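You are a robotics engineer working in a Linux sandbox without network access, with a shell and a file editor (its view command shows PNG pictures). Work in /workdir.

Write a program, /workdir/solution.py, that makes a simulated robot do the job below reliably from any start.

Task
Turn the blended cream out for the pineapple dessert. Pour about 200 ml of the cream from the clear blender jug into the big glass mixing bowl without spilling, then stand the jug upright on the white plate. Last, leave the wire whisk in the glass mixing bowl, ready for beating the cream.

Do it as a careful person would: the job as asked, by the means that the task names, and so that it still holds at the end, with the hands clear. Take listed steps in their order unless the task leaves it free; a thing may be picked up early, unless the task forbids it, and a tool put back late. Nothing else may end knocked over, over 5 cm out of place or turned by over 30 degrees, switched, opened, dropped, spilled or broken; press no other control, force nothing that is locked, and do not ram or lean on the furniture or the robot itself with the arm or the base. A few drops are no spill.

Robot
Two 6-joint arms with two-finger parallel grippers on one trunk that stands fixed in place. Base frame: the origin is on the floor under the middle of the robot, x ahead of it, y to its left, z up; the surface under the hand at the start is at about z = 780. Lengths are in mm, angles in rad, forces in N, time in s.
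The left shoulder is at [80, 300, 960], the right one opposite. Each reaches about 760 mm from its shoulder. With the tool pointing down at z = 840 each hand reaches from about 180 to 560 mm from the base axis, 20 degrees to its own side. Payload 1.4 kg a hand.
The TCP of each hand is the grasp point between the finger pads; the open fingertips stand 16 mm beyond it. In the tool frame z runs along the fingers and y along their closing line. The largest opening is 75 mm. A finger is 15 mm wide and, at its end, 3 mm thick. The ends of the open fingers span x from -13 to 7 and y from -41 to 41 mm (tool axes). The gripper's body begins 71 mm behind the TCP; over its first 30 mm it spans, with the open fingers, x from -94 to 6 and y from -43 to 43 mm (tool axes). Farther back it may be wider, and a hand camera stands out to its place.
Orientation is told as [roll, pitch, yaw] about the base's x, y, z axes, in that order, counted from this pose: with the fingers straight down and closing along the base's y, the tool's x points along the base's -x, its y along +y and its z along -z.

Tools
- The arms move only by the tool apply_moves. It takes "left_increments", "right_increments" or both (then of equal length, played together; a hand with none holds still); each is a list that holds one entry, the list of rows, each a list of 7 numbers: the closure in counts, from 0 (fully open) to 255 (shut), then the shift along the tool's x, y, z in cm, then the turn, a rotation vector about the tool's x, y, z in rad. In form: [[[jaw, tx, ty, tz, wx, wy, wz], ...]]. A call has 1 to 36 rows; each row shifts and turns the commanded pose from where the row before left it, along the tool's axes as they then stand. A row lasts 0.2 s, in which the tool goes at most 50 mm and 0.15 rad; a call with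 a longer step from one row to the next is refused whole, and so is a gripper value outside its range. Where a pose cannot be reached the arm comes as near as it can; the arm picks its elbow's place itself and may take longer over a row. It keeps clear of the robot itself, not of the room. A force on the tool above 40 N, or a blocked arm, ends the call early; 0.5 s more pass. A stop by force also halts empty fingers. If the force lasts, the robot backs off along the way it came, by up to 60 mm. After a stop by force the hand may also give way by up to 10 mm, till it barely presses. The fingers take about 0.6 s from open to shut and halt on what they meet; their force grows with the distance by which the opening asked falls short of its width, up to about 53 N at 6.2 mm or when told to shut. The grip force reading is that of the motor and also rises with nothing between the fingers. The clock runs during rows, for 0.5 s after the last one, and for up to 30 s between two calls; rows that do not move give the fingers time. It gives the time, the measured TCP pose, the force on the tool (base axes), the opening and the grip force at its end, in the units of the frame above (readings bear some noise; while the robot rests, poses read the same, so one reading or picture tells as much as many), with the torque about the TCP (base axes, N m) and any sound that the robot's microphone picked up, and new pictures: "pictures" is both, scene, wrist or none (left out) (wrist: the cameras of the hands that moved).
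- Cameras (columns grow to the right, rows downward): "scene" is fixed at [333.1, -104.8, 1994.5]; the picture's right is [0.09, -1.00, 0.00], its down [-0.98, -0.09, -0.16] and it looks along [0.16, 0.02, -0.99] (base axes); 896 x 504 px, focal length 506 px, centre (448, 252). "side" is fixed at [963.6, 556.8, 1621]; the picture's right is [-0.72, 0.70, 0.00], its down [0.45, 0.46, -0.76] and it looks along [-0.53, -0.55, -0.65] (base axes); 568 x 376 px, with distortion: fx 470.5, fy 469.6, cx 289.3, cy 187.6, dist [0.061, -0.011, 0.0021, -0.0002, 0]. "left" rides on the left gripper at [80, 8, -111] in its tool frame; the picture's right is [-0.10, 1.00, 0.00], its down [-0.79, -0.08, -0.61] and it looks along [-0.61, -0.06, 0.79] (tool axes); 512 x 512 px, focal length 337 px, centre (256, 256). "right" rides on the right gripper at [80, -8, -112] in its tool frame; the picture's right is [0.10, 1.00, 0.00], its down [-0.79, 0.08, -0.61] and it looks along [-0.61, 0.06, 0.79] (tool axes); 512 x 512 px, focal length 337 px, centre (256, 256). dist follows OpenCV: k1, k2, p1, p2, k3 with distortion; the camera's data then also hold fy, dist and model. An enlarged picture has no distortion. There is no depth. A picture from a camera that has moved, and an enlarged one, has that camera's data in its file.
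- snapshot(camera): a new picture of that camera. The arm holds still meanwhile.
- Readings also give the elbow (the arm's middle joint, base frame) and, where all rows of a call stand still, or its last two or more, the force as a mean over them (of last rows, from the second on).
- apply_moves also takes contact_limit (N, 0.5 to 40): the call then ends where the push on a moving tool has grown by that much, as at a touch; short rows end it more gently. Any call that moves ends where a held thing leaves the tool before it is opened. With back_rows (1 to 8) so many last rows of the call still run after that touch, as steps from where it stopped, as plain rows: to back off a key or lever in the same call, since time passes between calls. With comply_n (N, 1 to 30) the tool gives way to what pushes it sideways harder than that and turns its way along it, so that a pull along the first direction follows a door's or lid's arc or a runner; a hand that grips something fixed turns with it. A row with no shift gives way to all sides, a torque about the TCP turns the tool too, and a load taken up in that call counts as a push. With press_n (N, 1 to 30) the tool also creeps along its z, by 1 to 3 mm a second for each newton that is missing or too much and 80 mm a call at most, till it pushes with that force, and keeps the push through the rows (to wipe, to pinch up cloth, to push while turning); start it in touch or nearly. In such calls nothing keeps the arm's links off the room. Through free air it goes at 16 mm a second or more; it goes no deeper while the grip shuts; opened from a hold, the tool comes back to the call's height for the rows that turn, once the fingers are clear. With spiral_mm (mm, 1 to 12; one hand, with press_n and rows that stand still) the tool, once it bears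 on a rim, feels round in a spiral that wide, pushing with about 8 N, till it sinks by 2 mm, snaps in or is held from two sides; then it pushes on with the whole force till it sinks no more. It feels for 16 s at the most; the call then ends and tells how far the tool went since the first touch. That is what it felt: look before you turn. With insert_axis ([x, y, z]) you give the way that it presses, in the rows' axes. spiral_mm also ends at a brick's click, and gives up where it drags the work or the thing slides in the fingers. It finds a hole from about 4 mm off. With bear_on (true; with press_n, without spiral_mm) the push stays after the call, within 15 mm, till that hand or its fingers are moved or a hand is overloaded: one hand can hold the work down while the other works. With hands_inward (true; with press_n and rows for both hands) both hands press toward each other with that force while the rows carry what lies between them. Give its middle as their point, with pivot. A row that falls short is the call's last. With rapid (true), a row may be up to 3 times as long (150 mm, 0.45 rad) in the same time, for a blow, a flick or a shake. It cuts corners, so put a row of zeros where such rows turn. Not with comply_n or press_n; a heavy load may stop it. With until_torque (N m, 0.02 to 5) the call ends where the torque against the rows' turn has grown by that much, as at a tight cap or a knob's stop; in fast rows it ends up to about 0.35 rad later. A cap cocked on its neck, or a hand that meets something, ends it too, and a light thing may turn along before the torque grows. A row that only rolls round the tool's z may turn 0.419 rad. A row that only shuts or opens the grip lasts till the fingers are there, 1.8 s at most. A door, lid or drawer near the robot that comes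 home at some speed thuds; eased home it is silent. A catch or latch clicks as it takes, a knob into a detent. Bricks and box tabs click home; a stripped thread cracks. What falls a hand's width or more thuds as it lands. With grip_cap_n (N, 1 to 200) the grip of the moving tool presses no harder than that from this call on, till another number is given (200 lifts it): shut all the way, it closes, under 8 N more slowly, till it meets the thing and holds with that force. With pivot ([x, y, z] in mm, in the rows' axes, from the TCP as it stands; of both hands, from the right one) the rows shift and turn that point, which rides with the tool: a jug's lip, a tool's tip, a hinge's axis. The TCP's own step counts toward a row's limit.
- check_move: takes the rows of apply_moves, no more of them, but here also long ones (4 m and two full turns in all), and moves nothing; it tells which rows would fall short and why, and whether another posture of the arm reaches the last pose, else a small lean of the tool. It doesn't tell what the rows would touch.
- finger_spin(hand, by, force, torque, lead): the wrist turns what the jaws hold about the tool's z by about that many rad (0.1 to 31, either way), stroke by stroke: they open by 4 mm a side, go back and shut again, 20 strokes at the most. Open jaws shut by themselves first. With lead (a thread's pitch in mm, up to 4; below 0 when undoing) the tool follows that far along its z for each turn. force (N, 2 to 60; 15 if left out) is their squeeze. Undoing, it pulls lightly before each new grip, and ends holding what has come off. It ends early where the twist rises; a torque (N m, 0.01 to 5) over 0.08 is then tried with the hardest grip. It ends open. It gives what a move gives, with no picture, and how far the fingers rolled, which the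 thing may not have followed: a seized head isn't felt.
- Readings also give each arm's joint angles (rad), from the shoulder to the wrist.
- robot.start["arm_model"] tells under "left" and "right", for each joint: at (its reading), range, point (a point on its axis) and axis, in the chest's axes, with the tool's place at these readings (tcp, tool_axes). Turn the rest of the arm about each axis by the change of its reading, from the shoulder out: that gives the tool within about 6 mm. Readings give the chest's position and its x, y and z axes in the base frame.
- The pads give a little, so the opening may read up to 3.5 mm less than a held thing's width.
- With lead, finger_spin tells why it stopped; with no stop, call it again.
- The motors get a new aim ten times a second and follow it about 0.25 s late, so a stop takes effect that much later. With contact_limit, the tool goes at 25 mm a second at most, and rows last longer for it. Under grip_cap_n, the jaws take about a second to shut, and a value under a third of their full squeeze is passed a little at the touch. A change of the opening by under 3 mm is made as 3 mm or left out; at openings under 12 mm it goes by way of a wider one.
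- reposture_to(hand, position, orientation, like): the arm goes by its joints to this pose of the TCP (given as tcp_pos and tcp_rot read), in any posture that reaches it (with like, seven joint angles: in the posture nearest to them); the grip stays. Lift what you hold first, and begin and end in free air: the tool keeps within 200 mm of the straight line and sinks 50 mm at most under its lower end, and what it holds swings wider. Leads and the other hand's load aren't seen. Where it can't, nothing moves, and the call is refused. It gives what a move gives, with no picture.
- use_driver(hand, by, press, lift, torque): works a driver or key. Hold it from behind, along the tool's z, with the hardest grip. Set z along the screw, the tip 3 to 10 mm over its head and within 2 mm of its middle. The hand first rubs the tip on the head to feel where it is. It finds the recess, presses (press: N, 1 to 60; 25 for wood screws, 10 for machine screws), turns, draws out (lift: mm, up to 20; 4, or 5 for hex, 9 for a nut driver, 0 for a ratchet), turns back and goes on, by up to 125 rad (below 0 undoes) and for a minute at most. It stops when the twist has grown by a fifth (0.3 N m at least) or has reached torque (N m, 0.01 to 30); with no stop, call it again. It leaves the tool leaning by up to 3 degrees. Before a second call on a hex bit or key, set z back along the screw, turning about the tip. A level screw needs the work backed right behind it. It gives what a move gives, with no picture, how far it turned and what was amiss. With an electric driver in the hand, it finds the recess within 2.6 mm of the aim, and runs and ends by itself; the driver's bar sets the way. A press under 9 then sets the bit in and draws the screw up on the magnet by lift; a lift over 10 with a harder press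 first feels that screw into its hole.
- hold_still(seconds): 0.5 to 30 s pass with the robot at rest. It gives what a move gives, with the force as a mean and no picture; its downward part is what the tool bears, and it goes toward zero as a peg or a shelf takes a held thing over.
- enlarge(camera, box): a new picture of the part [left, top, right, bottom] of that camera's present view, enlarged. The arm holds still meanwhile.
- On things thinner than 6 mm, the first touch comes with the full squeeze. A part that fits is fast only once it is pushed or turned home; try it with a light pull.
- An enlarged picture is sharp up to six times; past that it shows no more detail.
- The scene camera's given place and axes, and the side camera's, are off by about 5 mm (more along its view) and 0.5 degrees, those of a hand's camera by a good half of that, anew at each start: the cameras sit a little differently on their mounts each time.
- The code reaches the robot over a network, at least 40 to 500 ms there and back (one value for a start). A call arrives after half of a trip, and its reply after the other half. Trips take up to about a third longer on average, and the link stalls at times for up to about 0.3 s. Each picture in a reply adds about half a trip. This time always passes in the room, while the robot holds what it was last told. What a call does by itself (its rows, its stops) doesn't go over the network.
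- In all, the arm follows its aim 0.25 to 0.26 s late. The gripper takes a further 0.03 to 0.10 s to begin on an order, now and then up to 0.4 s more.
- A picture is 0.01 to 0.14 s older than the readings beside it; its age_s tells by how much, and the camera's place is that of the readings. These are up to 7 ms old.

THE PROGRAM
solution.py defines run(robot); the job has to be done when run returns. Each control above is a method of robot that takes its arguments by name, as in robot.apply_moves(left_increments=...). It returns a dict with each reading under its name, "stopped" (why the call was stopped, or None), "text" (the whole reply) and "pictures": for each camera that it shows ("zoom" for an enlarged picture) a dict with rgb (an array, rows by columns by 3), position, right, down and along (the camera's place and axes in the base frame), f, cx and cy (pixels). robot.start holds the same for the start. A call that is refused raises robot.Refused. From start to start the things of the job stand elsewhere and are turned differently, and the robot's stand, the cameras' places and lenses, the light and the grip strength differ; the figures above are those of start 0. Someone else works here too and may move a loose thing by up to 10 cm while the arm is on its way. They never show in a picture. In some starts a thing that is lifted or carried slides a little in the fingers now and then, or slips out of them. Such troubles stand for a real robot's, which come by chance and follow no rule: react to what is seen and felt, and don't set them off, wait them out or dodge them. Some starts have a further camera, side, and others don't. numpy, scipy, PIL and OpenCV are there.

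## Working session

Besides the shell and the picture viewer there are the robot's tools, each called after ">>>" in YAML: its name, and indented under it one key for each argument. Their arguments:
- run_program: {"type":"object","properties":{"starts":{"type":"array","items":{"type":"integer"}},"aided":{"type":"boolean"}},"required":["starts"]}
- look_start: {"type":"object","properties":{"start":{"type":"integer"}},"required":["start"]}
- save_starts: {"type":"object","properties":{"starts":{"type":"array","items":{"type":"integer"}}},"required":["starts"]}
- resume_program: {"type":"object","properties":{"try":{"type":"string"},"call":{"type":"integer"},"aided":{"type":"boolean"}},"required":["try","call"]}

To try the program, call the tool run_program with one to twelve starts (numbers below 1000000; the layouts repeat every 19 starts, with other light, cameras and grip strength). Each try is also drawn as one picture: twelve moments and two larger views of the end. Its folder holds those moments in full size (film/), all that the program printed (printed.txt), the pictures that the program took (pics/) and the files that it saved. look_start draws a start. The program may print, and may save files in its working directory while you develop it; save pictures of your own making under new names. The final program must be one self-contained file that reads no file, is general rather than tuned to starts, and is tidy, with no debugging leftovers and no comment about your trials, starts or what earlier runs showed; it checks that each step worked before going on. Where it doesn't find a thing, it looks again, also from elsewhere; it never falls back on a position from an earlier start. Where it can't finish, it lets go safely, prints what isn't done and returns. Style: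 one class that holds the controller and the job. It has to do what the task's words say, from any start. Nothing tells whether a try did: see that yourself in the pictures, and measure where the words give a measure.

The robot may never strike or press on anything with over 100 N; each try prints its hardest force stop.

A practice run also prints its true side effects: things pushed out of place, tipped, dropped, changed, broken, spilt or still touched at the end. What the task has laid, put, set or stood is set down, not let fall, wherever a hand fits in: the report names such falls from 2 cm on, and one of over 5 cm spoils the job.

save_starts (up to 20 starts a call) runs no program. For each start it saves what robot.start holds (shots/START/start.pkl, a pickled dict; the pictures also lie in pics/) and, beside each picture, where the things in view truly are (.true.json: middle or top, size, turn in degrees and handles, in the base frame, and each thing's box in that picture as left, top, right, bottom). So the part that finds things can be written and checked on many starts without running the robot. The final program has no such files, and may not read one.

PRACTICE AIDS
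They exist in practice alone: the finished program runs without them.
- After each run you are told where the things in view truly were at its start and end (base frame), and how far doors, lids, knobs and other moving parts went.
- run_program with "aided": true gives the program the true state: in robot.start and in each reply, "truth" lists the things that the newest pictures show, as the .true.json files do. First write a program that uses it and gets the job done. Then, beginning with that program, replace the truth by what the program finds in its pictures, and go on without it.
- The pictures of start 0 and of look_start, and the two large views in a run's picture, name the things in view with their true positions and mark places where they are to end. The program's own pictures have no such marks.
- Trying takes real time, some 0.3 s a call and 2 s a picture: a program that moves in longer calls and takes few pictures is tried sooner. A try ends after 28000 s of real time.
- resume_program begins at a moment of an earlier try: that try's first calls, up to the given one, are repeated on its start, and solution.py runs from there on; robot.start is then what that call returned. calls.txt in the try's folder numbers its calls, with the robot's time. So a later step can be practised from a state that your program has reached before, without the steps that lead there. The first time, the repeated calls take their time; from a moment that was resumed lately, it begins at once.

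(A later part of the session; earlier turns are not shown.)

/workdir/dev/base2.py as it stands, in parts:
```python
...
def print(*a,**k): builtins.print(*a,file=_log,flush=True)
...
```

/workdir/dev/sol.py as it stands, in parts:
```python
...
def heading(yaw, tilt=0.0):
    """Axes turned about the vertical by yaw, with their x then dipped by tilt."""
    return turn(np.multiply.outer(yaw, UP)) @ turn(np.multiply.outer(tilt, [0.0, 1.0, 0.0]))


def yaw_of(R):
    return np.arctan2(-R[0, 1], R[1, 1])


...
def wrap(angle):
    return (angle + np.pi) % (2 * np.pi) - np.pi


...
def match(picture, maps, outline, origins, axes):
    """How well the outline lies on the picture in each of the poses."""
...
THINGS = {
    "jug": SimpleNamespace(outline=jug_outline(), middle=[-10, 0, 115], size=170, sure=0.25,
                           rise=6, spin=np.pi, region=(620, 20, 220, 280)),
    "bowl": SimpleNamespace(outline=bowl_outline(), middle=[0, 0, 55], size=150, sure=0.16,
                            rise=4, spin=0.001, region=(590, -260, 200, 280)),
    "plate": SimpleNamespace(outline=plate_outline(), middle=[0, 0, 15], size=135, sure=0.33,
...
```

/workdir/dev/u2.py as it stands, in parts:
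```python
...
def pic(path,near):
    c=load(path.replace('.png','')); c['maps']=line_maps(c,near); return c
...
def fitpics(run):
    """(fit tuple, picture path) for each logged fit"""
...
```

>>> run_program:
  starts: [22,23,25,27,30,31,32,33,34,35,36,37]
  aided: true

```text
start 22: the program ran to its end; ended at 488 s after 225 calls; force stops 0; side effects: none; picture: runs/030_start22/film.png
truly, at the start (base frame, mm): blender jug middle [618.0, -21.0, 891.0], turned -1.0 degrees; glass mixing bowl middle [627.0, -265.0, 830.0], turned -2.0 degrees; side plate middle [533.0, 309.0, 790.0], turned -178.0 degrees; whisk middle [441.0, -139.0, 807.0], turned -98.0 degrees; filler cap middle [765.0, 450.0, 801.0], turned -70.0 degrees; blender lid middle [765.0, 450.0, 792.0], turned -70.0 degrees; drinking glass middle [808.0, -240.0, 826.0], turned -90.0 degrees; teaspoon middle [792.0, 174.0, 834.0], turned -75.0 degrees; small black cup middle [798.0, 145.0, 808.0], turned -90.0 degrees
truly, at the end (base frame, mm): blender jug middle [537.0, 290.0, 897.0], turned 106.0 degrees; glass mixing bowl middle [627.0, -265.0, 830.0], turned -2.0 degrees; side plate middle [533.0, 309.0, 790.0], turned -178.0 degrees; whisk middle [632.0, -312.0, 870.0], turned 101.0 degrees
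truly, parts that move: blender speed dial turns from 0 (shut) to 135 (open) degrees: 0 at the start, 0 to 0 on the way, 0 at the end; pulse button slides from 0 (shut) to 3 (open) mm: -0 at the start, -0 to -0 on the way, -0 at the end; jug safety pin slides from 0 (shut) to 5 (open) mm: -0 at the start, -0 to -0 on the way, -0 at the end
The cream is poured, the jug stands on the plate and the whisk lies in the bowl.
poured 216.0

start 23: the program ran to its end; ended at 3245 s after 1505 calls; force stops 0; side effects: none; picture: runs/030_start23/film.png
truly, at the start (base frame, mm): blender jug middle [624.0, -20.0, 891.0], turned 76.0 degrees; glass mixing bowl middle [550.0, -405.0, 830.0], turned 15.0 degrees; side plate middle [482.0, 248.0, 790.0], turned -104.0 degrees; whisk middle [410.0, -80.0, 807.0], turned -90.0 degrees; filler cap middle [715.0, 450.0, 801.0], turned -70.0 degrees; blender lid middle [715.0, 450.0, 792.0], turned -70.0 degrees; drinking glass middle [758.0, -240.0, 826.0], turned -90.0 degrees; teaspoon middle [742.0, 174.0, 834.0], turned -75.0 degrees; small black cup middle [748.0, 145.0, 808.0], turned -90.0 degrees; blender speed dial middle [757.0, -41.0, 857.0], turned to 0.0 degrees (shut 0.0, open 135.0)
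truly, at the end (base frame, mm): blender jug middle [629.0, -14.0, 891.0], turned 64.0 degrees; glass mixing bowl middle [550.0, -405.0, 830.0], turned 15.0 degrees; side plate middle [482.0, 248.0, 790.0], turned -104.0 degrees; whisk middle [410.0, -80.0, 807.0], turned -90.0 degrees
truly, parts that move: blender speed dial turns from 0 (shut) to 135 (open) degrees: 0 at the start, 0 to 0 on the way, 0 at the end; pulse button slides from 0 (shut) to 3 (open) mm: -0 at the start, -0 to -0 on the way, -0 at the end; jug safety pin slides from 0 (shut) to 5 (open) mm: -0 at the start, -0 to -0 on the way, -0 at the end
Stopped because the jug could not be taken by its handle. Not done: pouring the cream, standing the jug on the plate, leaving the whisk in the bowl, checking that the jug still stands on the plate.
poured -2.0

start 25: the program ran to its end; ended at 352 s after 162 calls; force stops 0; side effects: none; picture: runs/030_start25/film.png
truly, at the start (base frame, mm): blender jug middle [590.0, -31.0, 891.0], turned -66.0 degrees; glass mixing bowl middle [530.0, -377.0, 830.0], turned 166.0 degrees; side plate middle [481.0, 249.0, 790.0], turned 165.0 degrees; whisk middle [410.0, -80.0, 807.0], turned -90.0 degrees; filler cap middle [715.0, 450.0, 801.0], turned -70.0 degrees; blender lid middle [715.0, 450.0, 792.0], turned -70.0 degrees; drinking glass middle [758.0, -240.0, 826.0], turned -90.0 degrees; teaspoon middle [742.0, 174.0, 834.0], turned -75.0 degrees; small black cup middle [748.0, 145.0, 808.0], turned -90.0 degrees; blender speed dial middle [757.0, -41.0, 857.0], turned to 0.0 degrees (shut 0.0, open 135.0)
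truly, at the end (base frame, mm): blender jug middle [500.0, 269.0, 897.0], turned -129.0 degrees; glass mixing bowl middle [530.0, -377.0, 830.0], turned 166.0 degrees; side plate middle [481.0, 249.0, 790.0], turned 165.0 degrees; whisk middle [578.0, -402.0, 869.0], turned 139.0 degrees
truly, parts that move: blender speed dial turns from 0 (shut) to 135 (open) degrees: 0 at the start, 0 to 0 on the way, 0 at the end; jug safety pin slides from 0 (shut) to 5 (open) mm: -0 at the start, -0 to -0 on the way, -0 at the end; pulse button slides from 0 (shut) to 3 (open) mm: -0 at the start, -0 to -0 on the way, -0 at the end
The cream is poured, the jug stands on the plate and the whisk lies in the bowl.
poured 202.0

start 27: the program ran to its end; ended at 386 s after 156 calls; force stops 0; side effects: none; picture: runs/030_start27/film.png
truly, at the start (base frame, mm): blender jug middle [671.0, 76.0, 891.0], turned -19.0 degrees; glass mixing bowl middle [620.0, -170.0, 830.0], turned -90.0 degrees; side plate middle [502.0, 357.0, 790.0], turned 161.0 degrees; whisk middle [447.0, 8.0, 807.0], turned 83.0 degrees; teaspoon middle [792.0, 274.0, 834.0], turned -75.0 degrees; small black cup middle [798.0, 245.0, 808.0], turned -90.0 degrees; drinking glass middle [808.0, -140.0, 826.0], turned -90.0 degrees; filler cap middle [765.0, 550.0, 801.0], turned -70.0 degrees; blender lid middle [765.0, 550.0, 792.0], turned -70.0 degrees
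truly, at the end (base frame, mm): blender jug middle [510.0, 385.0, 897.0], turned -105.0 degrees; glass mixing bowl middle [620.0, -170.0, 830.0], turned -90.0 degrees; side plate middle [502.0, 357.0, 790.0], turned 161.0 degrees; whisk middle [602.0, -123.0, 870.0], turned -60.0 degrees
truly, parts that move: blender speed dial turns from 0 (shut) to 135 (open) degrees: 0 at the start, 0 to 0 on the way, 0 at the end; pulse button slides from 0 (shut) to 3 (open) mm: -0 at the start, -0 to -0 on the way, -0 at the end; jug safety pin slides from 0 (shut) to 5 (open) mm: -0 at the start, -0 to -0 on the way, -0 at the end
The cream is poured, the jug stands on the plate and the whisk lies in the bowl.
poured 215.0

start 30: the program ran to its end; ended at 236 s after 109 calls; force stops 0; side effects: none; picture: runs/030_start30/film.png
truly, at the start (base frame, mm): blender jug middle [680.0, 70.0, 891.0], turned 175.0 degrees; glass mixing bowl middle [620.0, -170.0, 830.0], turned -90.0 degrees; side plate middle [494.0, 347.0, 790.0], turned -74.0 degrees; whisk middle [460.0, 20.0, 807.0], turned -90.0 degrees; teaspoon middle [792.0, 274.0, 834.0], turned -75.0 degrees; small black cup middle [798.0, 245.0, 808.0], turned -90.0 degrees; drinking glass middle [808.0, -140.0, 826.0], turned -90.0 degrees; filler cap middle [765.0, 550.0, 801.0], turned -70.0 degrees
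truly, at the end (base frame, mm): blender jug middle [729.0, 144.0, 891.0], turned 151.0 degrees; glass mixing bowl middle [620.0, -170.0, 830.0], turned -90.0 degrees; side plate middle [494.0, 347.0, 790.0], turned -74.0 degrees; whisk middle [460.0, 20.0, 807.0], turned -90.0 degrees
truly, parts that move: blender speed dial turns from 0 (shut) to 135 (open) degrees: 0 at the start, 0 to 0.6 on the way, 0.4 at the end; pulse button slides from 0 (shut) to 3 (open) mm: -0 at the start, -0 to -0 on the way, -0 at the end; jug safety pin slides from 0 (shut) to 5 (open) mm: -0 at the start, -0 to -0 on the way, -0 at the end
Stopped because no hand can get at the jug's handle. Not done: pouring the cream, standing the jug on the plate, leaving the whisk in the bowl, checking that the jug still stands on the plate.
poured -1.0

start 31: the program ran to its end; ended at 362 s after 165 calls; force stops 0; side effects: none; picture: runs/030_start31/film.png
truly, at the start (base frame, mm): blender jug middle [644.0, 4.0, 891.0], turned -48.0 degrees; glass mixing bowl middle [632.0, -338.0, 830.0], turned -93.0 degrees; side plate middle [588.0, 282.0, 790.0], turned -88.0 degrees; whisk middle [460.0, -30.0, 807.0], turned -90.0 degrees; teaspoon middle [792.0, 224.0, 834.0], turned -75.0 degrees; small black cup middle [798.0, 195.0, 808.0], turned -90.0 degrees; filler cap middle [765.0, 500.0, 801.0], turned -70.0 degrees; blender lid middle [765.0, 500.0, 792.0], turned -70.0 degrees; drinking glass middle [808.0, -190.0, 826.0], turned -90.0 degrees
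truly, at the end (base frame, mm): blender jug middle [599.0, 303.0, 897.0], turned -119.0 degrees; glass mixing bowl middle [637.0, -330.0, 830.0], turned -88.0 degrees; side plate middle [588.0, 282.0, 790.0], turned -88.0 degrees; whisk middle [648.0, -381.0, 869.0], turned 96.0 degrees
truly, parts that move: blender speed dial turns from 0 (shut) to 135 (open) degrees: 0 at the start, 0 to 0 on the way, 0 at the end; pulse button slides from 0 (shut) to 3 (open) mm: -0 at the start, -0 to -0 on the way, -0 at the end
The cream is poured, the jug stands on the plate and the whisk lies in the bowl.
poured 196.0

start 32: the program ran to its end; ended at 573 s after 208 calls; force stops 0; side effects: none; picture: runs/030_start32/film.png
truly, at the start (base frame, mm): blender jug middle [654.0, 23.0, 891.0], turned 95.0 degrees; glass mixing bowl middle [585.0, -241.0, 830.0], turned -87.0 degrees; side plate middle [442.0, 204.0, 790.0], turned 179.0 degrees; whisk middle [401.0, -120.0, 807.0], turned -92.0 degrees; teaspoon middle [742.0, 224.0, 834.0], turned -75.0 degrees; small black cup middle [748.0, 195.0, 808.0], turned -90.0 degrees; drinking glass middle [758.0, -190.0, 826.0], turned -90.0 degrees; filler cap middle [715.0, 500.0, 801.0], turned -70.0 degrees; blender lid middle [715.0, 500.0, 792.0], turned -70.0 degrees
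truly, at the end (base frame, mm): blender jug middle [658.0, 22.0, 891.0], turned 99.0 degrees; glass mixing bowl middle [585.0, -241.0, 830.0], turned -87.0 degrees; side plate middle [442.0, 204.0, 790.0], turned 179.0 degrees; whisk middle [401.0, -120.0, 807.0], turned -92.0 degrees
truly, parts that move: blender speed dial turns from 0 (shut) to 135 (open) degrees: 0 at the start, 0 to 0 on the way, 0 at the end; jug safety pin slides from 0 (shut) to 5 (open) mm: -0 at the start, -0 to -0 on the way, -0 at the end; pulse button slides from 0 (shut) to 3 (open) mm: -0 at the start, -0 to -0 on the way, -0 at the end
Stopped because the bowl is nowhere to be seen. Not done: pouring the cream, standing the jug on the plate, leaving the whisk in the bowl, checking that the jug still stands on the plate.
poured 188.0

start 33: the program ran to its end; ended at 339 s after 157 calls; force stops 0; side effects: none; picture: runs/030_start33/film.png
truly, at the start (base frame, mm): blender jug middle [751.0, 30.0, 891.0], turned 95.0 degrees; glass mixing bowl middle [670.0, -220.0, 830.0], turned -90.0 degrees; side plate middle [556.0, 293.0, 790.0], turned -174.0 degrees; whisk middle [488.0, -55.0, 807.0], turned 99.0 degrees
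truly, at the end (base frame, mm): blender jug middle [567.0, 280.0, 897.0], turned 106.0 degrees; glass mixing bowl middle [670.0, -220.0, 830.0], turned -90.0 degrees; side plate middle [556.0, 293.0, 790.0], turned -174.0 degrees; whisk middle [654.0, -169.0, 868.0], turned -61.0 degrees
truly, parts that move: blender speed dial turns from 0 (shut) to 135 (open) degrees: 0 at the start, 0 to 0 on the way, 0 at the end; jug safety pin slides from 0 (shut) to 5 (open) mm: -0 at the start, -0 to -0 on the way, -0 at the end
The cream is poured, the jug stands on the plate and the whisk lies in the bowl.
poured 204.0

start 34: the program ran to its end; ended at 362 s after 169 calls; force stops 0; side effects: none; picture: runs/030_start34/film.png
truly, at the start (base frame, mm): blender jug middle [562.0, -2.0, 891.0], turned 112.0 degrees; glass mixing bowl middle [565.0, -343.0, 830.0], turned -8.0 degrees; side plate middle [461.0, 344.0, 790.0], turned -82.0 degrees; whisk middle [410.0, -30.0, 807.0], turned -90.0 degrees; teaspoon middle [742.0, 224.0, 834.0], turned -75.0 degrees; small black cup middle [748.0, 195.0, 808.0], turned -90.0 degrees; drinking glass middle [758.0, -190.0, 826.0], turned -90.0 degrees; filler cap middle [715.0, 500.0, 801.0], turned -70.0 degrees; blender lid middle [715.0, 500.0, 792.0], turned -70.0 degrees
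truly, at the end (base frame, mm): blender jug middle [473.0, 327.0, 897.0], turned 106.0 degrees; glass mixing bowl middle [558.0, -369.0, 830.0], turned -14.0 degrees; side plate middle [461.0, 344.0, 790.0], turned -82.0 degrees; whisk middle [588.0, -328.0, 871.0], turned -118.0 degrees
truly, parts that move: blender speed dial turns from 0 (shut) to 135 (open) degrees: 0 at the start, 0 to 0 on the way, 0 at the end; pulse button slides from 0 (shut) to 3 (open) mm: -0 at the start, -0 to -0 on the way, -0 at the end; jug safety pin slides from 0 (shut) to 5 (open) mm: -0 at the start, -0 to -0 on the way, -0 at the end
The cream is poured, the jug stands on the plate and the whisk lies in the bowl.
poured 214.0

start 35: the program ran to its end; ended at 591 s after 258 calls; force stops 0; side effects: none; picture: runs/030_start35/film.png
truly, at the start (base frame, mm): blender jug middle [650.0, 50.0, 891.0], turned -90.0 degrees; glass mixing bowl middle [613.0, -195.0, 830.0], turned -6.0 degrees; side plate middle [571.0, 275.0, 790.0], turned -180.0 degrees; whisk middle [438.0, -22.0, 807.0], turned -89.0 degrees; teaspoon middle [792.0, 224.0, 834.0], turned -75.0 degrees; small black cup middle [798.0, 195.0, 808.0], turned -90.0 degrees; filler cap middle [765.0, 500.0, 801.0], turned -70.0 degrees; drinking glass middle [808.0, -190.0, 826.0], turned -90.0 degrees; blender lid middle [765.0, 500.0, 792.0], turned -70.0 degrees
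truly, at the end (base frame, mm): blender jug middle [575.0, 294.0, 897.0], turned -121.0 degrees; glass mixing bowl middle [613.0, -195.0, 830.0], turned -6.0 degrees; side plate middle [571.0, 275.0, 790.0], turned -180.0 degrees; whisk middle [600.0, -144.0, 867.0], turned -76.0 degrees
truly, parts that move: blender speed dial turns from 0 (shut) to 135 (open) degrees: 0 at the start, 0 to 0 on the way, 0 at the end; pulse button slides from 0 (shut) to 3 (open) mm: -0 at the start, -0 to -0 on the way, -0 at the end; jug safety pin slides from 0 (shut) to 5 (open) mm: -0 at the start, -0 to -0 on the way, -0 at the end
The cream is poured, the jug stands on the plate and the whisk lies in the bowl.
poured 204.0

start 36: the program ran to its end; ended at 455 s after 205 calls; force stops 0; side effects: none; picture: runs/030_start36/film.png
truly, at the start (base frame, mm): blender jug middle [659.0, 84.0, 891.0], turned -88.0 degrees; glass mixing bowl middle [592.0, -338.0, 830.0], turned -141.0 degrees; side plate middle [482.0, 307.0, 790.0], turned -3.0 degrees; whisk middle [429.0, 12.0, 807.0], turned 93.0 degrees; teaspoon middle [792.0, 224.0, 834.0], turned -75.0 degrees; small black cup middle [798.0, 195.0, 808.0], turned -90.0 degrees; filler cap middle [765.0, 500.0, 801.0], turned -70.0 degrees; blender lid middle [765.0, 500.0, 792.0], turned -70.0 degrees; drinking glass middle [808.0, -190.0, 826.0], turned -90.0 degrees
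truly, at the end (base frame, mm): blender jug middle [501.0, 346.0, 897.0], turned -99.0 degrees; glass mixing bowl middle [592.0, -338.0, 830.0], turned -141.0 degrees; side plate middle [482.0, 307.0, 790.0], turned -3.0 degrees; whisk middle [583.0, -390.0, 866.0], turned 76.0 degrees
truly, parts that move: blender speed dial turns from 0 (shut) to 135 (open) degrees: 0 at the start, 0 to 0 on the way, 0 at the end; pulse button slides from 0 (shut) to 3 (open) mm: -0 at the start, -0 to -0 on the way, -0 at the end
The cream is poured, the jug stands on the plate and the whisk lies in the bowl.
poured 204.0

start 37: the program ran to its end; ended at 318 s after 152 calls; force stops 0; side effects: none; picture: runs/030_start37/film.png
truly, at the start (base frame, mm): blender jug middle [619.0, 36.0, 891.0], turned -22.0 degrees; glass mixing bowl middle [583.0, -223.0, 830.0], turned 2.0 degrees; side plate middle [485.0, 338.0, 790.0], turned 10.0 degrees; whisk middle [410.0, -30.0, 807.0], turned -90.0 degrees; teaspoon middle [742.0, 224.0, 834.0], turned -75.0 degrees; small black cup middle [748.0, 195.0, 808.0], turned -90.0 degrees; filler cap middle [715.0, 500.0, 801.0], turned -70.0 degrees; drinking glass middle [758.0, -190.0, 826.0], turned -90.0 degrees; blender lid middle [715.0, 500.0, 792.0], turned -70.0 degrees
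truly, at the end (base frame, mm): blender jug middle [496.0, 360.0, 897.0], turned -105.0 degrees; glass mixing bowl middle [583.0, -223.0, 830.0], turned 2.0 degrees; side plate middle [485.0, 338.0, 790.0], turned 10.0 degrees; whisk middle [597.0, -171.0, 868.0], turned -96.0 degrees
truly, parts that move: blender speed dial turns from 0 (shut) to 135 (open) degrees: 0 at the start, 0 to 0 on the way, 0 at the end; pulse button slides from 0 (shut) to 3 (open) mm: -0 at the start, -0 to -0 on the way, -0 at the end; jug safety pin slides from 0 (shut) to 5 (open) mm: -0 at the start, -0 to -0 on the way, -0 at the end
The cream is poured, the jug stands on the plate and the whisk lies in the bowl.
poured 199.0
```

```bash
cd /workdir/runs; grep -m1 -A26 "take_jug" 030_start23/log.txt | cut -c1-150; grep -E "reach_for ->|take_jug" 030_start23/log.txt | sed 's/\[.*s\]//' | sort | uniq -c; grep -E " at .*gap (1|2|[0-9]\.)" 030_start23/log.txt | sed 's/.*gap/gap/' | cut -c1-9 | head -20 | tr '\n' ' '
```

```text
    [28|54s] take_jug right HANDLE_GRIPS0
      [28|54s] reach_for right HANDLE_GRIPS0
        [30] fit jug f1286 (627 -11 774 y-88.6 t-0.3 s-0.1) 0.408 d [-0.  0. -6.] [-0.1 -0.3 -0. ]
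        [32] fit jug f337 (630 2 781 y-88.9 t0.9 s0.5) 0.226 d [-14.   4.  -9.] [ 0.5  0.9 -0.3]
        [33] right at [575. 110. 960.] err [-2.  0.  1.] [-0.3  0.2  0. ] lag 2 gap 40.0 F [-6.8, -6.5, 2.7]
        [34] fit jug f337 (632 -2 783 y-89.2 t0.6 s0.1) 0.171 d [4. 2. 2.] [-0.4 -0.3 -0.3]
        [35] right at [600. 107. 949.] err [ 0. -0.  5.] [ 0.8 -0.7 -0. ] lag 5 gap 40.0 F [-6.9, -5.3, 0.6]
        [36] right at [641. 109. 934.] err [-1.  1.  3.] [ 0.4 -0.1  0.2] lag 7 gap 40.0 F [-8.0, -6.2, 1.4]
        reach_for -> True
      [37] right at [641. 109. 934.] err [-1.  1.  3.] [ 0.3 -0.   0.3] lag 7 gap 0.0 F [-6.6, -5.0, 1.0]
      [38] fit jug f1286 (627 -12 774 y-89.2 t-0.3 s-0.1) 0.375 d [ 0.  1. -6.] [-0.1 -0.3 -0.6]
      [38|77s] let_go right HANDLE_GRIPS0
        [39] right at [641. 108. 933.] err [-0. -0. -0.] [-0.1  0.  -0.1] lag 4 gap 0.0 F [-6.0, -5.0, 1.4]
        [40] right at [640. 110. 934.] err [-1.  1.  0.] [-0.1  0.   0.1] lag 5 gap 40.0 F [-0.3, 0.2, -1.0]
        [41] right at [601. 107. 936.] err [  2.  -1. -11.] [-1.2  0.9  0.1] lag 11 gap 40.0 F [9.2, 8.9, -2.7]
        [42] right at [582. 107. 953.] err [  3.  -1. -10.] [-1.1  0.8  0.1] lag 10 gap 40.0 F [6.8, 7.0, -1.0]
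        [43] right at [559. 109. 986.] err [ 2.  2. -6.] [-0.2  0.   0.2] lag 6 gap 40.0 F [5.4, 4.9, -0.8]
    [46] fit jug f1286 (627 -10 775 y-88.9 t-0.2 s-0.1) 0.410 d [-1.  1. -5.] [-0.1 -0.2 -0.4]
    [47] fit bowl f2096 (551 -406 774 y0.7 t-0.1 s0.9) 0.280 d [ 1.  3. -6.] [ 0.9 -0.1  0.7]
    [48] fit plate f1476 (481 243 778 y1.6 t0.2 s0.0) 0.738 d [-0. -0. -2.] [0.  0.2 1.6]
    [49] fit whisk f1420 (411 -79 799 y-88.2 t-4.1 s-0.1) 0.415 d [-1. -0. -0.] [-0.   0.1  0.4]
    [49|94s] take_jug right HANDLE_GRIPS0
      [49|94s] reach_for right HANDLE_GRIPS0
        [51] fit jug f1286 (628 -9 775 y-89.4 t-0.2 s-0.0) 0.407 d [-1.  0. -5.] [-0.  -0.2 -0.4]
        [53] fit jug f337 (629 2 781 y-89.1 t0.8 s0.7) 0.228 d [-13.   2.  -9.] [ 0.7  0.8 -0.2]
        [54] right at [573. 110. 961.] err [-3. -1.  3.] [-0.4  0.6  0.1] lag 4 gap 40.0 F [-3.2, -4.1, 1.8]
        [55] fit jug f337 (631 0 780 y-89.5 t0.5 s1.1) 0.175 d [ 3.  2. -1.] [ 0.4 -0.3 -0.4]
     70         reach_for -> True
     70      take_jug right HANDLE_GRIPS0
gap 0.0 F gap 0.0 F gap 0.0 F gap 0.0 F gap 0.0 F gap 0.0 F gap 0.0 F gap 0.0 F gap 0.0 F gap 0.0 F gap 0.0 F gap 0.0 F gap 0.0 F gap 0.0 F gap 0.0 F gap 0.0 F gap 0.0 F gap 0.0 F gap 0.0 F gap 0.0 F 
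```

```bash
cd /workdir/runs; grep -E "turn_jug|fit jug| at " 030_start30/log.txt | sed -n '10,62p' | cut -c1-150
```

```text
    [18] fit jug f1336 (670 68 777 y174.1 t0.1 s0.3) 0.517 d [-0. -0. -3.] [0.3 0.1 0. ]
    [28|60s] turn_jug left RIM_GRIPS5 -0.79
        [30] fit jug f1336 (670 68 777 y174.1 t0.1 s0.3) 0.516 d [-0. -0. -3.] [ 0.3  0.1 -0. ]
        [32] fit jug f337 (689 51 794 y171.5 t1.8 s4.7) 0.248 d [-21.  14.   4.] [ 4.7  1.7 -2.6]
        [34] fit jug f337 (698 60 796 y171.1 t0.6 s3.8) 0.212 d [ -8. -10.   3.] [-0.9 -1.2 -0.4]
    [46] fit jug f1348 (684 102 777 y123.6 t0.1 s0.1) 0.380 d [ 18. -33.  -3.] [ 0.1  0.1 -5.5]
      [47] fit jug f1088 (685 104 778 y160.7 t0.2 s0.2) 0.485 d [15. 37. -2.] [ -0.3   0.4 160.7]
    [48] fit jug f1288 (685 103 778 y160.9 t0.2 s0.3) 0.498 d [-0.  1. -2.] [0.3 0.2 0.2]
    [51|102s] turn_jug left RIM_GRIPS6 -0.79
        [53] fit jug f1288 (684 103 778 y160.7 t0.1 s0.3) 0.497 d [-0.  1. -2.] [ 0.3  0.1 -0.2]
        [55] fit jug f337 (704 89 795 y158.5 t2.5 s3.1) 0.236 d [-23.   7.   5.] [ 3.1  2.5 -2.4]
        [57] fit jug f337 (710 96 796 y156.6 t1.5 s3.1) 0.232 d [-4. -8.  2.] [ 0.1 -1.1 -1.9]
    [69] fit jug f1294 (712 99 777 y119.9 t0.3 s-0.4) 0.106 d [-15. -23.  -3.] [-0.4  0.3  4. ]
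      [70] fit jug f1048 (722 151 778 y151.7 t0.4 s0.2) 0.488 d [37. 48. -2.] [ -0.4   0.4 151.7]
    [71] fit jug f1212 (722 151 778 y151.3 t0.3 s0.1) 0.489 d [ 0. -0. -2.] [ 0.1  0.3 -0.4]
  !! RAISED no hand can get at the jug's handle
    [75] fit jug f1212 (721 151 778 y151.3 t0.3 s0.2) 0.486 d [-0.  0. -2.] [0.2 0.3 0. ]
  !! RAISED no hand can get at the jug's handle
    [79] fit jug f1212 (722 151 778 y151.4 t0.3 s0.1) 0.490 d [-0. -0. -2.] [0.1 0.3 0. ]
  !! RAISED no hand can get at the jug's handle
    [83] fit jug f1212 (722 151 778 y151.3 t0.3 s0.1) 0.488 d [ 0. -0. -2.] [ 0.1  0.3 -0. ]
  !! RAISED no hand can get at the jug's handle
    [87] fit jug f1212 (722 151 778 y151.3 t0.3 s0.1) 0.488 d [-0.  0. -2.] [ 0.1  0.3 -0. ]
  !! RAISED no hand can get at the jug's handle
    [91] fit jug f1212 (722 151 778 y151.3 t0.3 s0.1) 0.490 d [ 0. -0. -2.] [0.1 0.3 0. ]
  !! RAISED no hand can get at the jug's handle
    [95] fit jug f1212 (722 151 778 y151.4 t0.3 s0.1) 0.488 d [-0.  0. -2.] [0.1 0.3 0. ]
  !! RAISED no hand can get at the jug's handle
  [99] fit jug f1212 (722 152 778 y151.3 t0.3 s0.1) 0.489 d [ 0. -0. -2.] [ 0.1  0.3 -0.1]
  [101] fit jug f337 (734 143 816 y151.7 t3.4 s-1.1) 0.235 d [-15.   1.  36.] [-1.1  3.4  0.4]
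  [103] fit jug f944 (737 141 814 y151.7 t3.7 s-0.5) 0.430 d [-3.  0. -2.] [0.6 0.3 0.1]
  [106] fit jug f337 (721 160 787 y152.4 t-0.1 s-1.0) 0.326 d [ 4. -7.  7.] [-1.  -0.1  1.1]
  [108] fit jug f1087 (722 159 787 y152.0 t0.6 s-1.1) 0.490 d [-1. -0.  0.] [-0.   0.7 -0.4]
```

View /workdir/runs/030_start30/film.png

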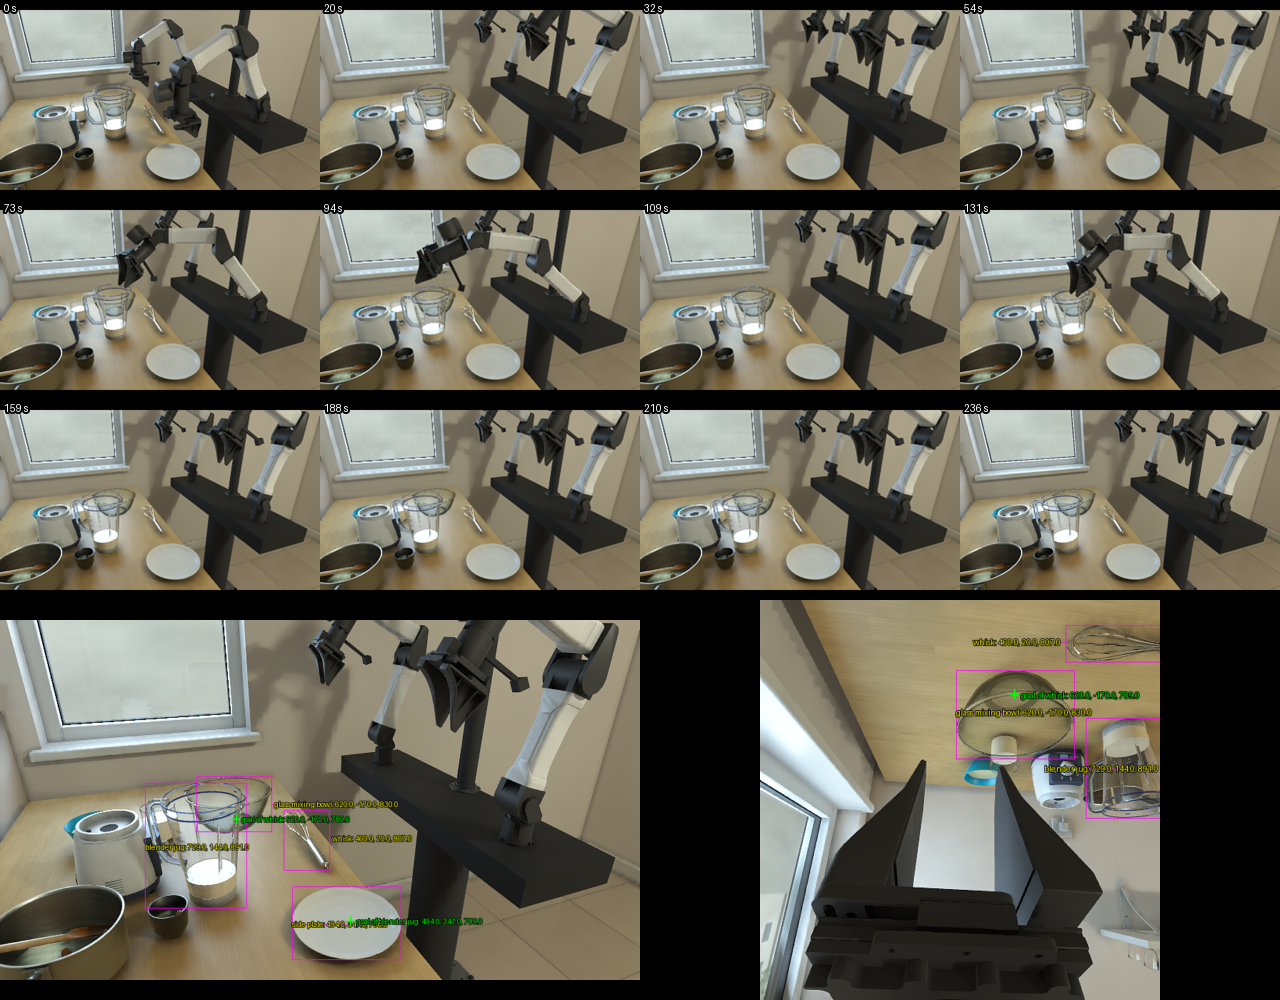

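```bash
cd /workdir/runs; grep -E "fit bowl|RAISED|pour_to|gauge ->|carry " 030_start32/log.txt | head -32 | cut -c1-140; for s in 31 34; do echo; grep -B3 -A9 "] lay_whisk" 030_start$s/log.txt | cut -c1-140; done
```

```text
        [20] fit bowl f337 (582 -240 781 y-0.0 t0.4 s2.0) 0.310 d [-8. 20.  1.] [ 2.   0.4 -0. ]
      [22] fit bowl f1768 (574 -246 785 y0.0 t0.2 s-0.1) 0.351 d [-8. -5.  5.] [-0.1  0.2  0. ]
  [38|85s] carry [410 -441 899 y50.0 t57.3]
  [41] fit bowl f1768 (575 -246 780 y1.6 t-0.2 s-0.2) 0.251 d [ 1. -0.  0.] [-0.2 -0.2  1.6]
    [42] fit bowl f1393 (574 -246 784 y0.0 t0.1 s-0.1) 0.255 d [ 0. -0.  4.] [-0.1  0.1  0. ]
  [43] fit bowl f1768 (575 -246 780 y0.0 t-0.1 s-0.1) 0.261 d [ 1. -0. -0.] [-0.1 -0.1 -0. ]
  [43|94s] pour_to 0.87 1.35
    [48] fit bowl f1768 (576 -246 779 y-2.2 t0.1 s-0.3) 0.215 d [ 0. -0. -1.] [-0.3  0.1 -2.2]
    pour_to -> 1.35
    gauge -> 88.00
  [65] fit bowl f1768 (575 -245 783 y-4.1 t-0.2 s-0.1) 0.162 d [-0.  1.  3.] [-0.1 -0.2 -1.9]
    [66] fit bowl f1393 (575 -245 784 y-0.0 t-0.2 s0.1) 0.166 d [-1.  2.  4.] [ 0.1 -0.2 -0. ]
  [67] fit bowl f1768 (575 -245 783 y-0.0 t-0.2 s0.1) 0.158 d [ 0. -0.  3.] [ 0.1 -0.2 -0. ]
  [67|159s] pour_to 0.87 1.39
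    [72] fit bowl f1768 (576 -245 778 y-3.6 t0.2 s0.1) 0.141 d [ 0.  1. -2.] [0.1 0.2 0.6]
      [73] fit bowl f1393 (577 -246 782 y-0.0 t0.2 s-0.7) 0.138 d [ 2. -1.  2.] [-0.7  0.2 -0. ]
    [74] fit bowl f1759 (578 -246 778 y-0.0 t-0.3 s-0.7) 0.131 d [ 1.  1. -2.] [-0.7 -0.3 -0. ]
        [75] fit bowl f758 (577 -242 772 y-0.0 t0.3 s0.5) 0.123 d [-13.  18.  -8.] [ 0.5  0.3 -0. ]
        [76] fit bowl f790 (588 -237 779 y-0.0 t-0.3 s0.5) 0.231 d [-2. 23. -1.] [ 0.5 -0.3 -0. ]
      [77] fit bowl f1778 (577 -245 780 y-0.0 t-0.1 s0.0) 0.132 d [-12.  -8.   0.] [ 0.  -0.1 -0. ]
        [79] fit bowl f337 (616 -257 788 y0.0 t-1.5 s0.7) 0.305 d [26.  3.  8.] [ 0.7 -1.5  0. ]
      [81] fit bowl f1787 (576 -245 783 y0.0 t-0.3 s-0.2) 0.130 d [-40.  11.   3.] [-0.2 -0.3 -0. ]
  !! RAISED the bowl is nowhere to be seen
  [82|210s] carry [395 -426 899 y45.0 t57.3]
  [85] fit bowl f1768 (576 -245 783 y-2.4 t-0.3 s0.3) 0.158 d [0. 1. 3.] [ 0.3 -0.3  1.7]
    [86] fit bowl f1393 (576 -244 783 y0.0 t-0.4 s0.3) 0.148 d [1. 1. 3.] [ 0.3 -0.4  0. ]
  [87] fit bowl f1768 (576 -245 782 y0.0 t-0.3 s0.2) 0.140 d [-0. -0.  2.] [ 0.2 -0.3  0. ]
      [88] fit bowl f758 (572 -247 781 y0.0 t0.3 s0.0) 0.147 d [-18.  13.   1.] [0.  0.3 0. ]
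    [89] fit bowl f1768 (576 -247 782 y0.0 t0.1 s-1.0) 0.161 d [4. 0. 2.] [-1.   0.1  0. ]
  [89|212s] pour_to 0.79 1.35
    [94] fit bowl f1768 (576 -245 781 y1.2 t-0.1 s0.1) 0.137 d [0. 2. 1.] [ 0.1 -0.1  1.2]
      [95] fit bowl f1393 (578 -245 778 y0.0 t-0.3 s-0.5) 0.125 d [ 2.  1. -2.] [-0.5 -0.3  0. ]

    [134] right at [463. 109. 805.] err [5. 1. 8.] [ 0.5 -0.4 -0.2] lag 13 gap 19.6 F [-6.6, -5.6, 2.0]
  [135] right at [462.  92. 866.] err [-2.  1. -9.] [-0.7  0.6 -0.1] lag 9 gap 19.6 F [-9.5, -6.7, -3.8]
  [138] fit bowl f2044 (631 -323 775 y4.1 t-0.0 s0.8) 0.278 d [ 0.  1. -5.] [ 0.8 -0.  -0. ]
  [138|311s] lay_whisk [640.67, -377.05, 863.67] <3x3>
    [139] right at [ 656. -463.  970.] err [ 2. -5.  5.] [ 0.1 -1.1 -0.3] lag 8 gap 19.6 F [6.6, -1.0, 3.4]
    [140] right at [ 655. -463.  970.] err [ 1. -5.  6.] [ 0.1 -1.4 -0.3] lag 13 gap 19.6 F [1.9, -1.8, 1.9]
    [141] fit whisk f1618 (633 -382 911 y107.9 t15.7 s-21.2) 0.453 d [-2.  9. -1.] [ -5.4 -12.2  -2.3]
    [142] right at [ 659. -463.  969.] err [ -1. -10.  24.] [ 0.  -2.5 -0.5] lag 31 gap 19.6 F [-2.2, -3.0, 4.8]
    [143] right at [ 658. -476.  929.] err [ -3. -23.  27.] [-2.4 -3.3 -3.8] lag 41 gap 19.6 F [-0.4, -4.7, 4.1]
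    [143|324s] let_go right WHISK_GRIPS7
      [144] right at [ 655. -480.  929.] err [-3. -4. -0.] [-0.6  0.1 -0.9] lag 8 gap 19.6 F [1.6, -1.5, 0.5]
      [145] right at [ 655. -476.  928.] err [-3. -0. -1.] [-0.6  0.3 -0.6] lag 5 gap 39.6 F [-3.2, -1.1, -0.4]
      [146] right at [ 652. -458.  927.] err [  2.  -1. -11.] [0.1 0.6 0.2] lag 11 gap 39.6 F [4.4, -1.2, -0.1]

    [137] right at [405.  86. 802.] err [-1.  4.  7.] [ 0.4 -0.5  0. ] lag 12 gap 19.8 F [-3.9, -4.6, 3.0]
  [138] right at [399.  87. 878.] err [3. 1. 2.] [ 0.3 -0.3  0. ] lag 4 gap 19.8 F [-4.3, -7.4, -0.5]
  [141] fit bowl f2165 (560 -363 788 y-4.9 t-0.6 s-0.1) 0.243 d [-0. 10.  8.] [-0.1 -0.6 -0.2]
  [141|312s] lay_whisk [587.0, -326.22, 863.67] <3x3>
    [142] right at [ 635. -241.  966.] err [ 6. 11.  2.] [ 1.6 -0.9  1. ] lag 13 gap 20.0 F [8.5, 1.9, 2.8]
    [143] right at [ 633. -241.  966.] err [ 4. 11.  2.] [ 1.7 -1.2  0.9] lag 21 gap 20.0 F [-0.5, 3.1, -1.2]
    [144] fit whisk f1604 (597 -300 911 y-124.6 t34.9 s12.6) 0.339 d [-24.  -6. -14.] [4.6 7.6 1.9]
    [145] right at [ 632. -246.  965.] err [13. 32. 21.] [ 4.  -4.6  3.3] lag 49 gap 20.0 F [4.2, 5.3, 2.1]
    [146] right at [ 634. -253.  930.] err [14. 24. 29.] [ 2.6 -5.6  3.2] lag 48 gap 20.0 F [2.3, 5.6, 4.3]
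    [146|325s] let_go right WHISK_GRIPS12
      [147] right at [ 633. -251.  929.] err [-0.  3. -1.] [ 0.4 -0.3  0.4] lag 11 gap 20.0 F [-0.9, 1.4, -0.8]
      [148] right at [ 631. -258.  925.] err [-2. -5. -5.] [-0.6  0.4 -0.7] lag 5 gap 39.8 F [2.8, 0.4, 0.3]
      [149] right at [ 623. -258.  940.] err [ 3.  1. -5.] [-0.2  0.3 -0.3] lag 6 gap 39.8 F [8.7, 0.7, 0.3]
```

View /workdir/runs/030_start32/film.png

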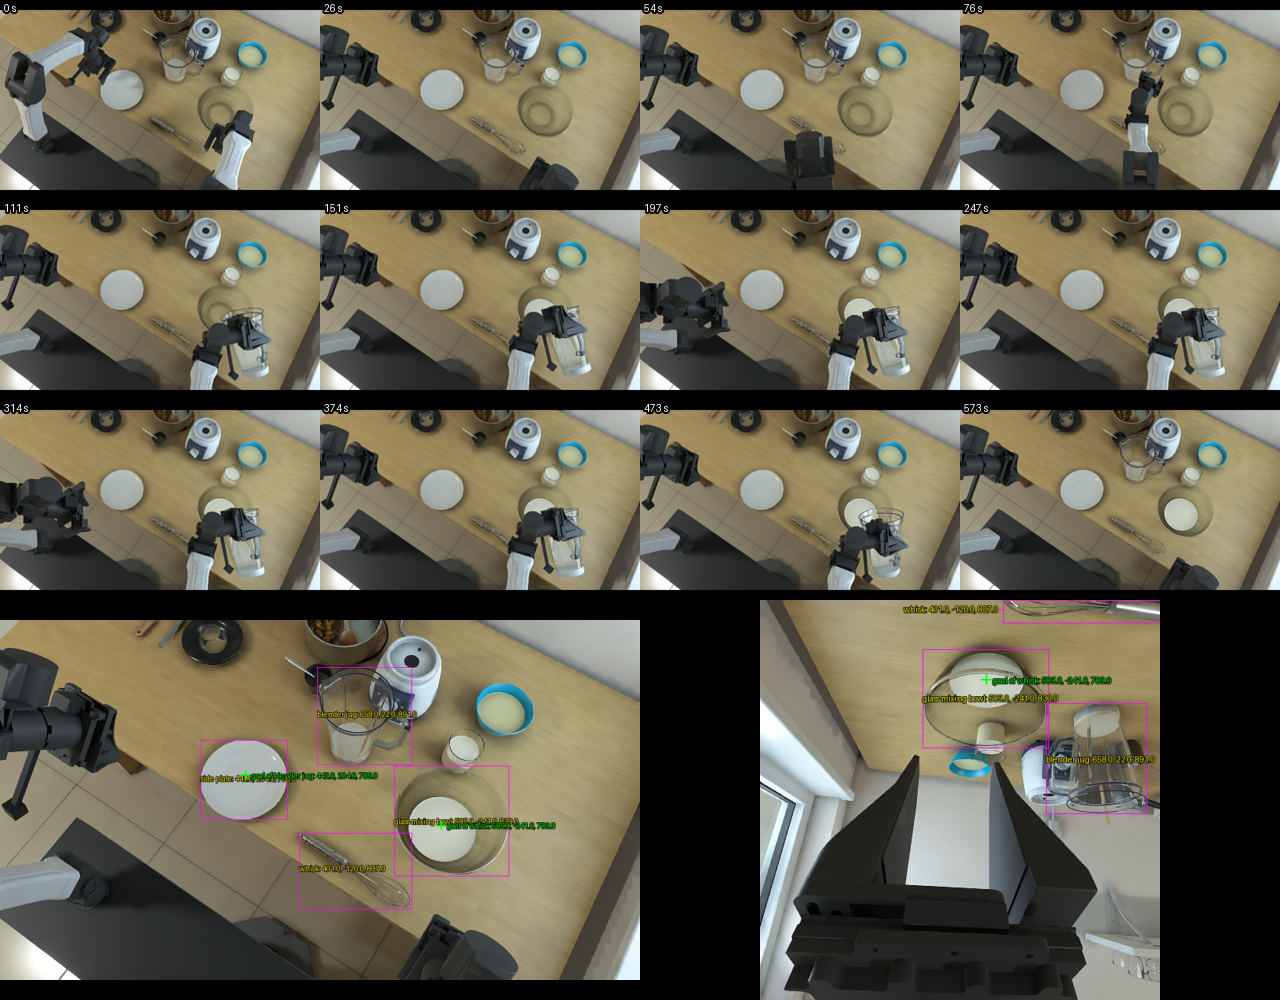

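```bash
cd /workdir/dev; for s in 22 25 27 31 32 33 34 35 36 37; do echo -n "$s: "; grep -E "pour_to ->|gauge ->|FINAL|each|^ {6}measure_cream ->" ../runs/030_start$s/log.txt | grep -v "^        " | sed 's/measure_cream -> /m/; s/pour_to -> /T/; s/gauge -> /G/; s/\.00//g; s/ each//; s/[][\x27]//g' | tr -s ' ' | awk '/FINAL|T1|G[0-9]|\), /' | tr '\n' ';' | cut -c1-260; echo; done
cat > v.py <<'E'
exec(open('u2.py').read())
M=THINGS['jug'].outline; yaws=np.radians(np.arange(360))
for run in ['030_start%d'%s for s in (22,23,25,27,30,31,32,33,34,35,36,37)]+['029_start%d'%s for s in (0,1,2,7,9,10)]:
    L=[(f,p) for f,p in fitpics(run) if f[1]=='jug' and f[0]<=17 and f[9]['f']>340][-3:]; tot=0; out=run
    for f,p in L:
        c=pic(p,f[5]); y0=yaw_of(f[6]); pr=match(c,c['maps'][1],M,f[5]+0*yaws[:,None],f[6]@heading(yaws-y0)); pr=maximum_filter1d(pr,11,mode='wrap'); tot=tot+pr
        d=np.abs(wrap(yaws-np.radians(f[8]['yaw']))); out+=' | %+.3f'%(pr[d<.12].max()-pr[d>.4].max())
    print(out,'| sum %+.3f'%(tot[d<.12].max()-tot[d>.4].max()))
E
python v.py
```

```text
22:  (277, 0.40), (271, 0.44), (276, 0.35); T1.33; G104; T1.33; G107; T1.36; G63; (63, 0.30), (64, 0.24), (56, 0.24);FINAL keep 72.0 wedge 63.0 upright 59.0;

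25:  (293, 0.41), (285, 0.45), (287, 0.36); T1.32; G105; T1.33; G87; (80, 0.21), (91, 0.33), (84, 0.31);FINAL keep 84.0 wedge 87.0 upright 85.0;

27:  (281, 0.44), (282, 0.39), (288, 0.37); T1.32; G118; T1.36; G72; (69, 0.28), (67, 0.26);FINAL keep 81.0 wedge 72.0 upright 69.0;

31:  (256, 0.44), (251, 0.36), (256, 0.41); T1.35; G75; T1.37; G59; (64, 0.23), (58, 0.29), (57, 0.32);FINAL keep 52.0 wedge 59.0 upright 59.0;

32:  (264, 0.37), (255, 0.48), (253, 0.43); T1.35; G88; (76, 0.25), (64, 0.43), (68, 0.39);FINAL keep 52.0 wedge 88.0 upright 67.0;

33:  (296, 0.42), (286, 0.48), (288, 0.44); T1.32; G113; T1.34; G87; (87, 0.28), (88, 0.23), (81, 0.26);FINAL keep 85.0 wedge 87.0 upright 84.0;

34:  (301, 0.45), (290, 0.47), (290, 0.42); T1.31; G115; T1.34; G80; (81, 0.26), (72, 0.23), (78, 0.27);FINAL keep 89.0 wedge 80.0 upright 78.0;

35:  (289, 0.40), (285, 0.46), (288, 0.38); T1.32; G107; T1.35; G78; (85, 0.28), (85, 0.22), (82, 0.26);FINAL keep 84.0 wedge 78.0 upright 83.0;

36:  (271, 0.38), (275, 0.48), (277, 0.44); T1.33; G89; T1.35; G71; (68, 0.34), (74, 0.26), (72, 0.34);FINAL keep 72.0 wedge 71.0 upright 71.0;

37:  (274, 0.48), (269, 0.39), (276, 0.41); T1.34; G75; (67, 0.23), (77, 0.29), (75, 0.29);FINAL keep 71.0 wedge 75.0 upright 75.0;

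030_start22 | +0.041 | +0.051 | +0.046 | sum +0.151
030_start23 | +0.038 | +0.052 | +0.039 | sum +0.155
030_start25 | +0.052 | +0.031 | +0.070 | sum +0.180
030_start27 | +0.055 | +0.042 | +0.064 | sum +0.170
030_start30 | +0.057 | +0.017 | +0.017 | sum +0.112
030_start31 | +0.050 | +0.042 | +0.063 | sum +0.172
030_start32 | +0.081 | +0.054 | +0.036 | sum +0.188
030_start33 | +0.031 | +0.032 | +0.033 | sum +0.129
030_start34 | +0.027 | +0.032 | +0.057 | sum +0.136
030_start35 | +0.043 | +0.050 | +0.049 | sum +0.164
030_start36 | +0.044 | +0.047 | +0.047 | sum +0.157
030_start37 | +0.063 | +0.046 | +0.063 | sum +0.186
029_start0 | +0.062 | +0.050 | +0.066 | sum +0.190
029_start1 | +0.041 | +0.035 | +0.055 | sum +0.148
029_start2 | +0.021 | +0.039 | +0.040 | sum +0.136
029_start7 | +0.058 | +0.020 | +0.032 | sum +0.128
029_start9 | +0.025 | +0.036 | +0.040 | sum +0.121
029_start10 | +0.048 | +0.039 | +0.035 | sum +0.140
```

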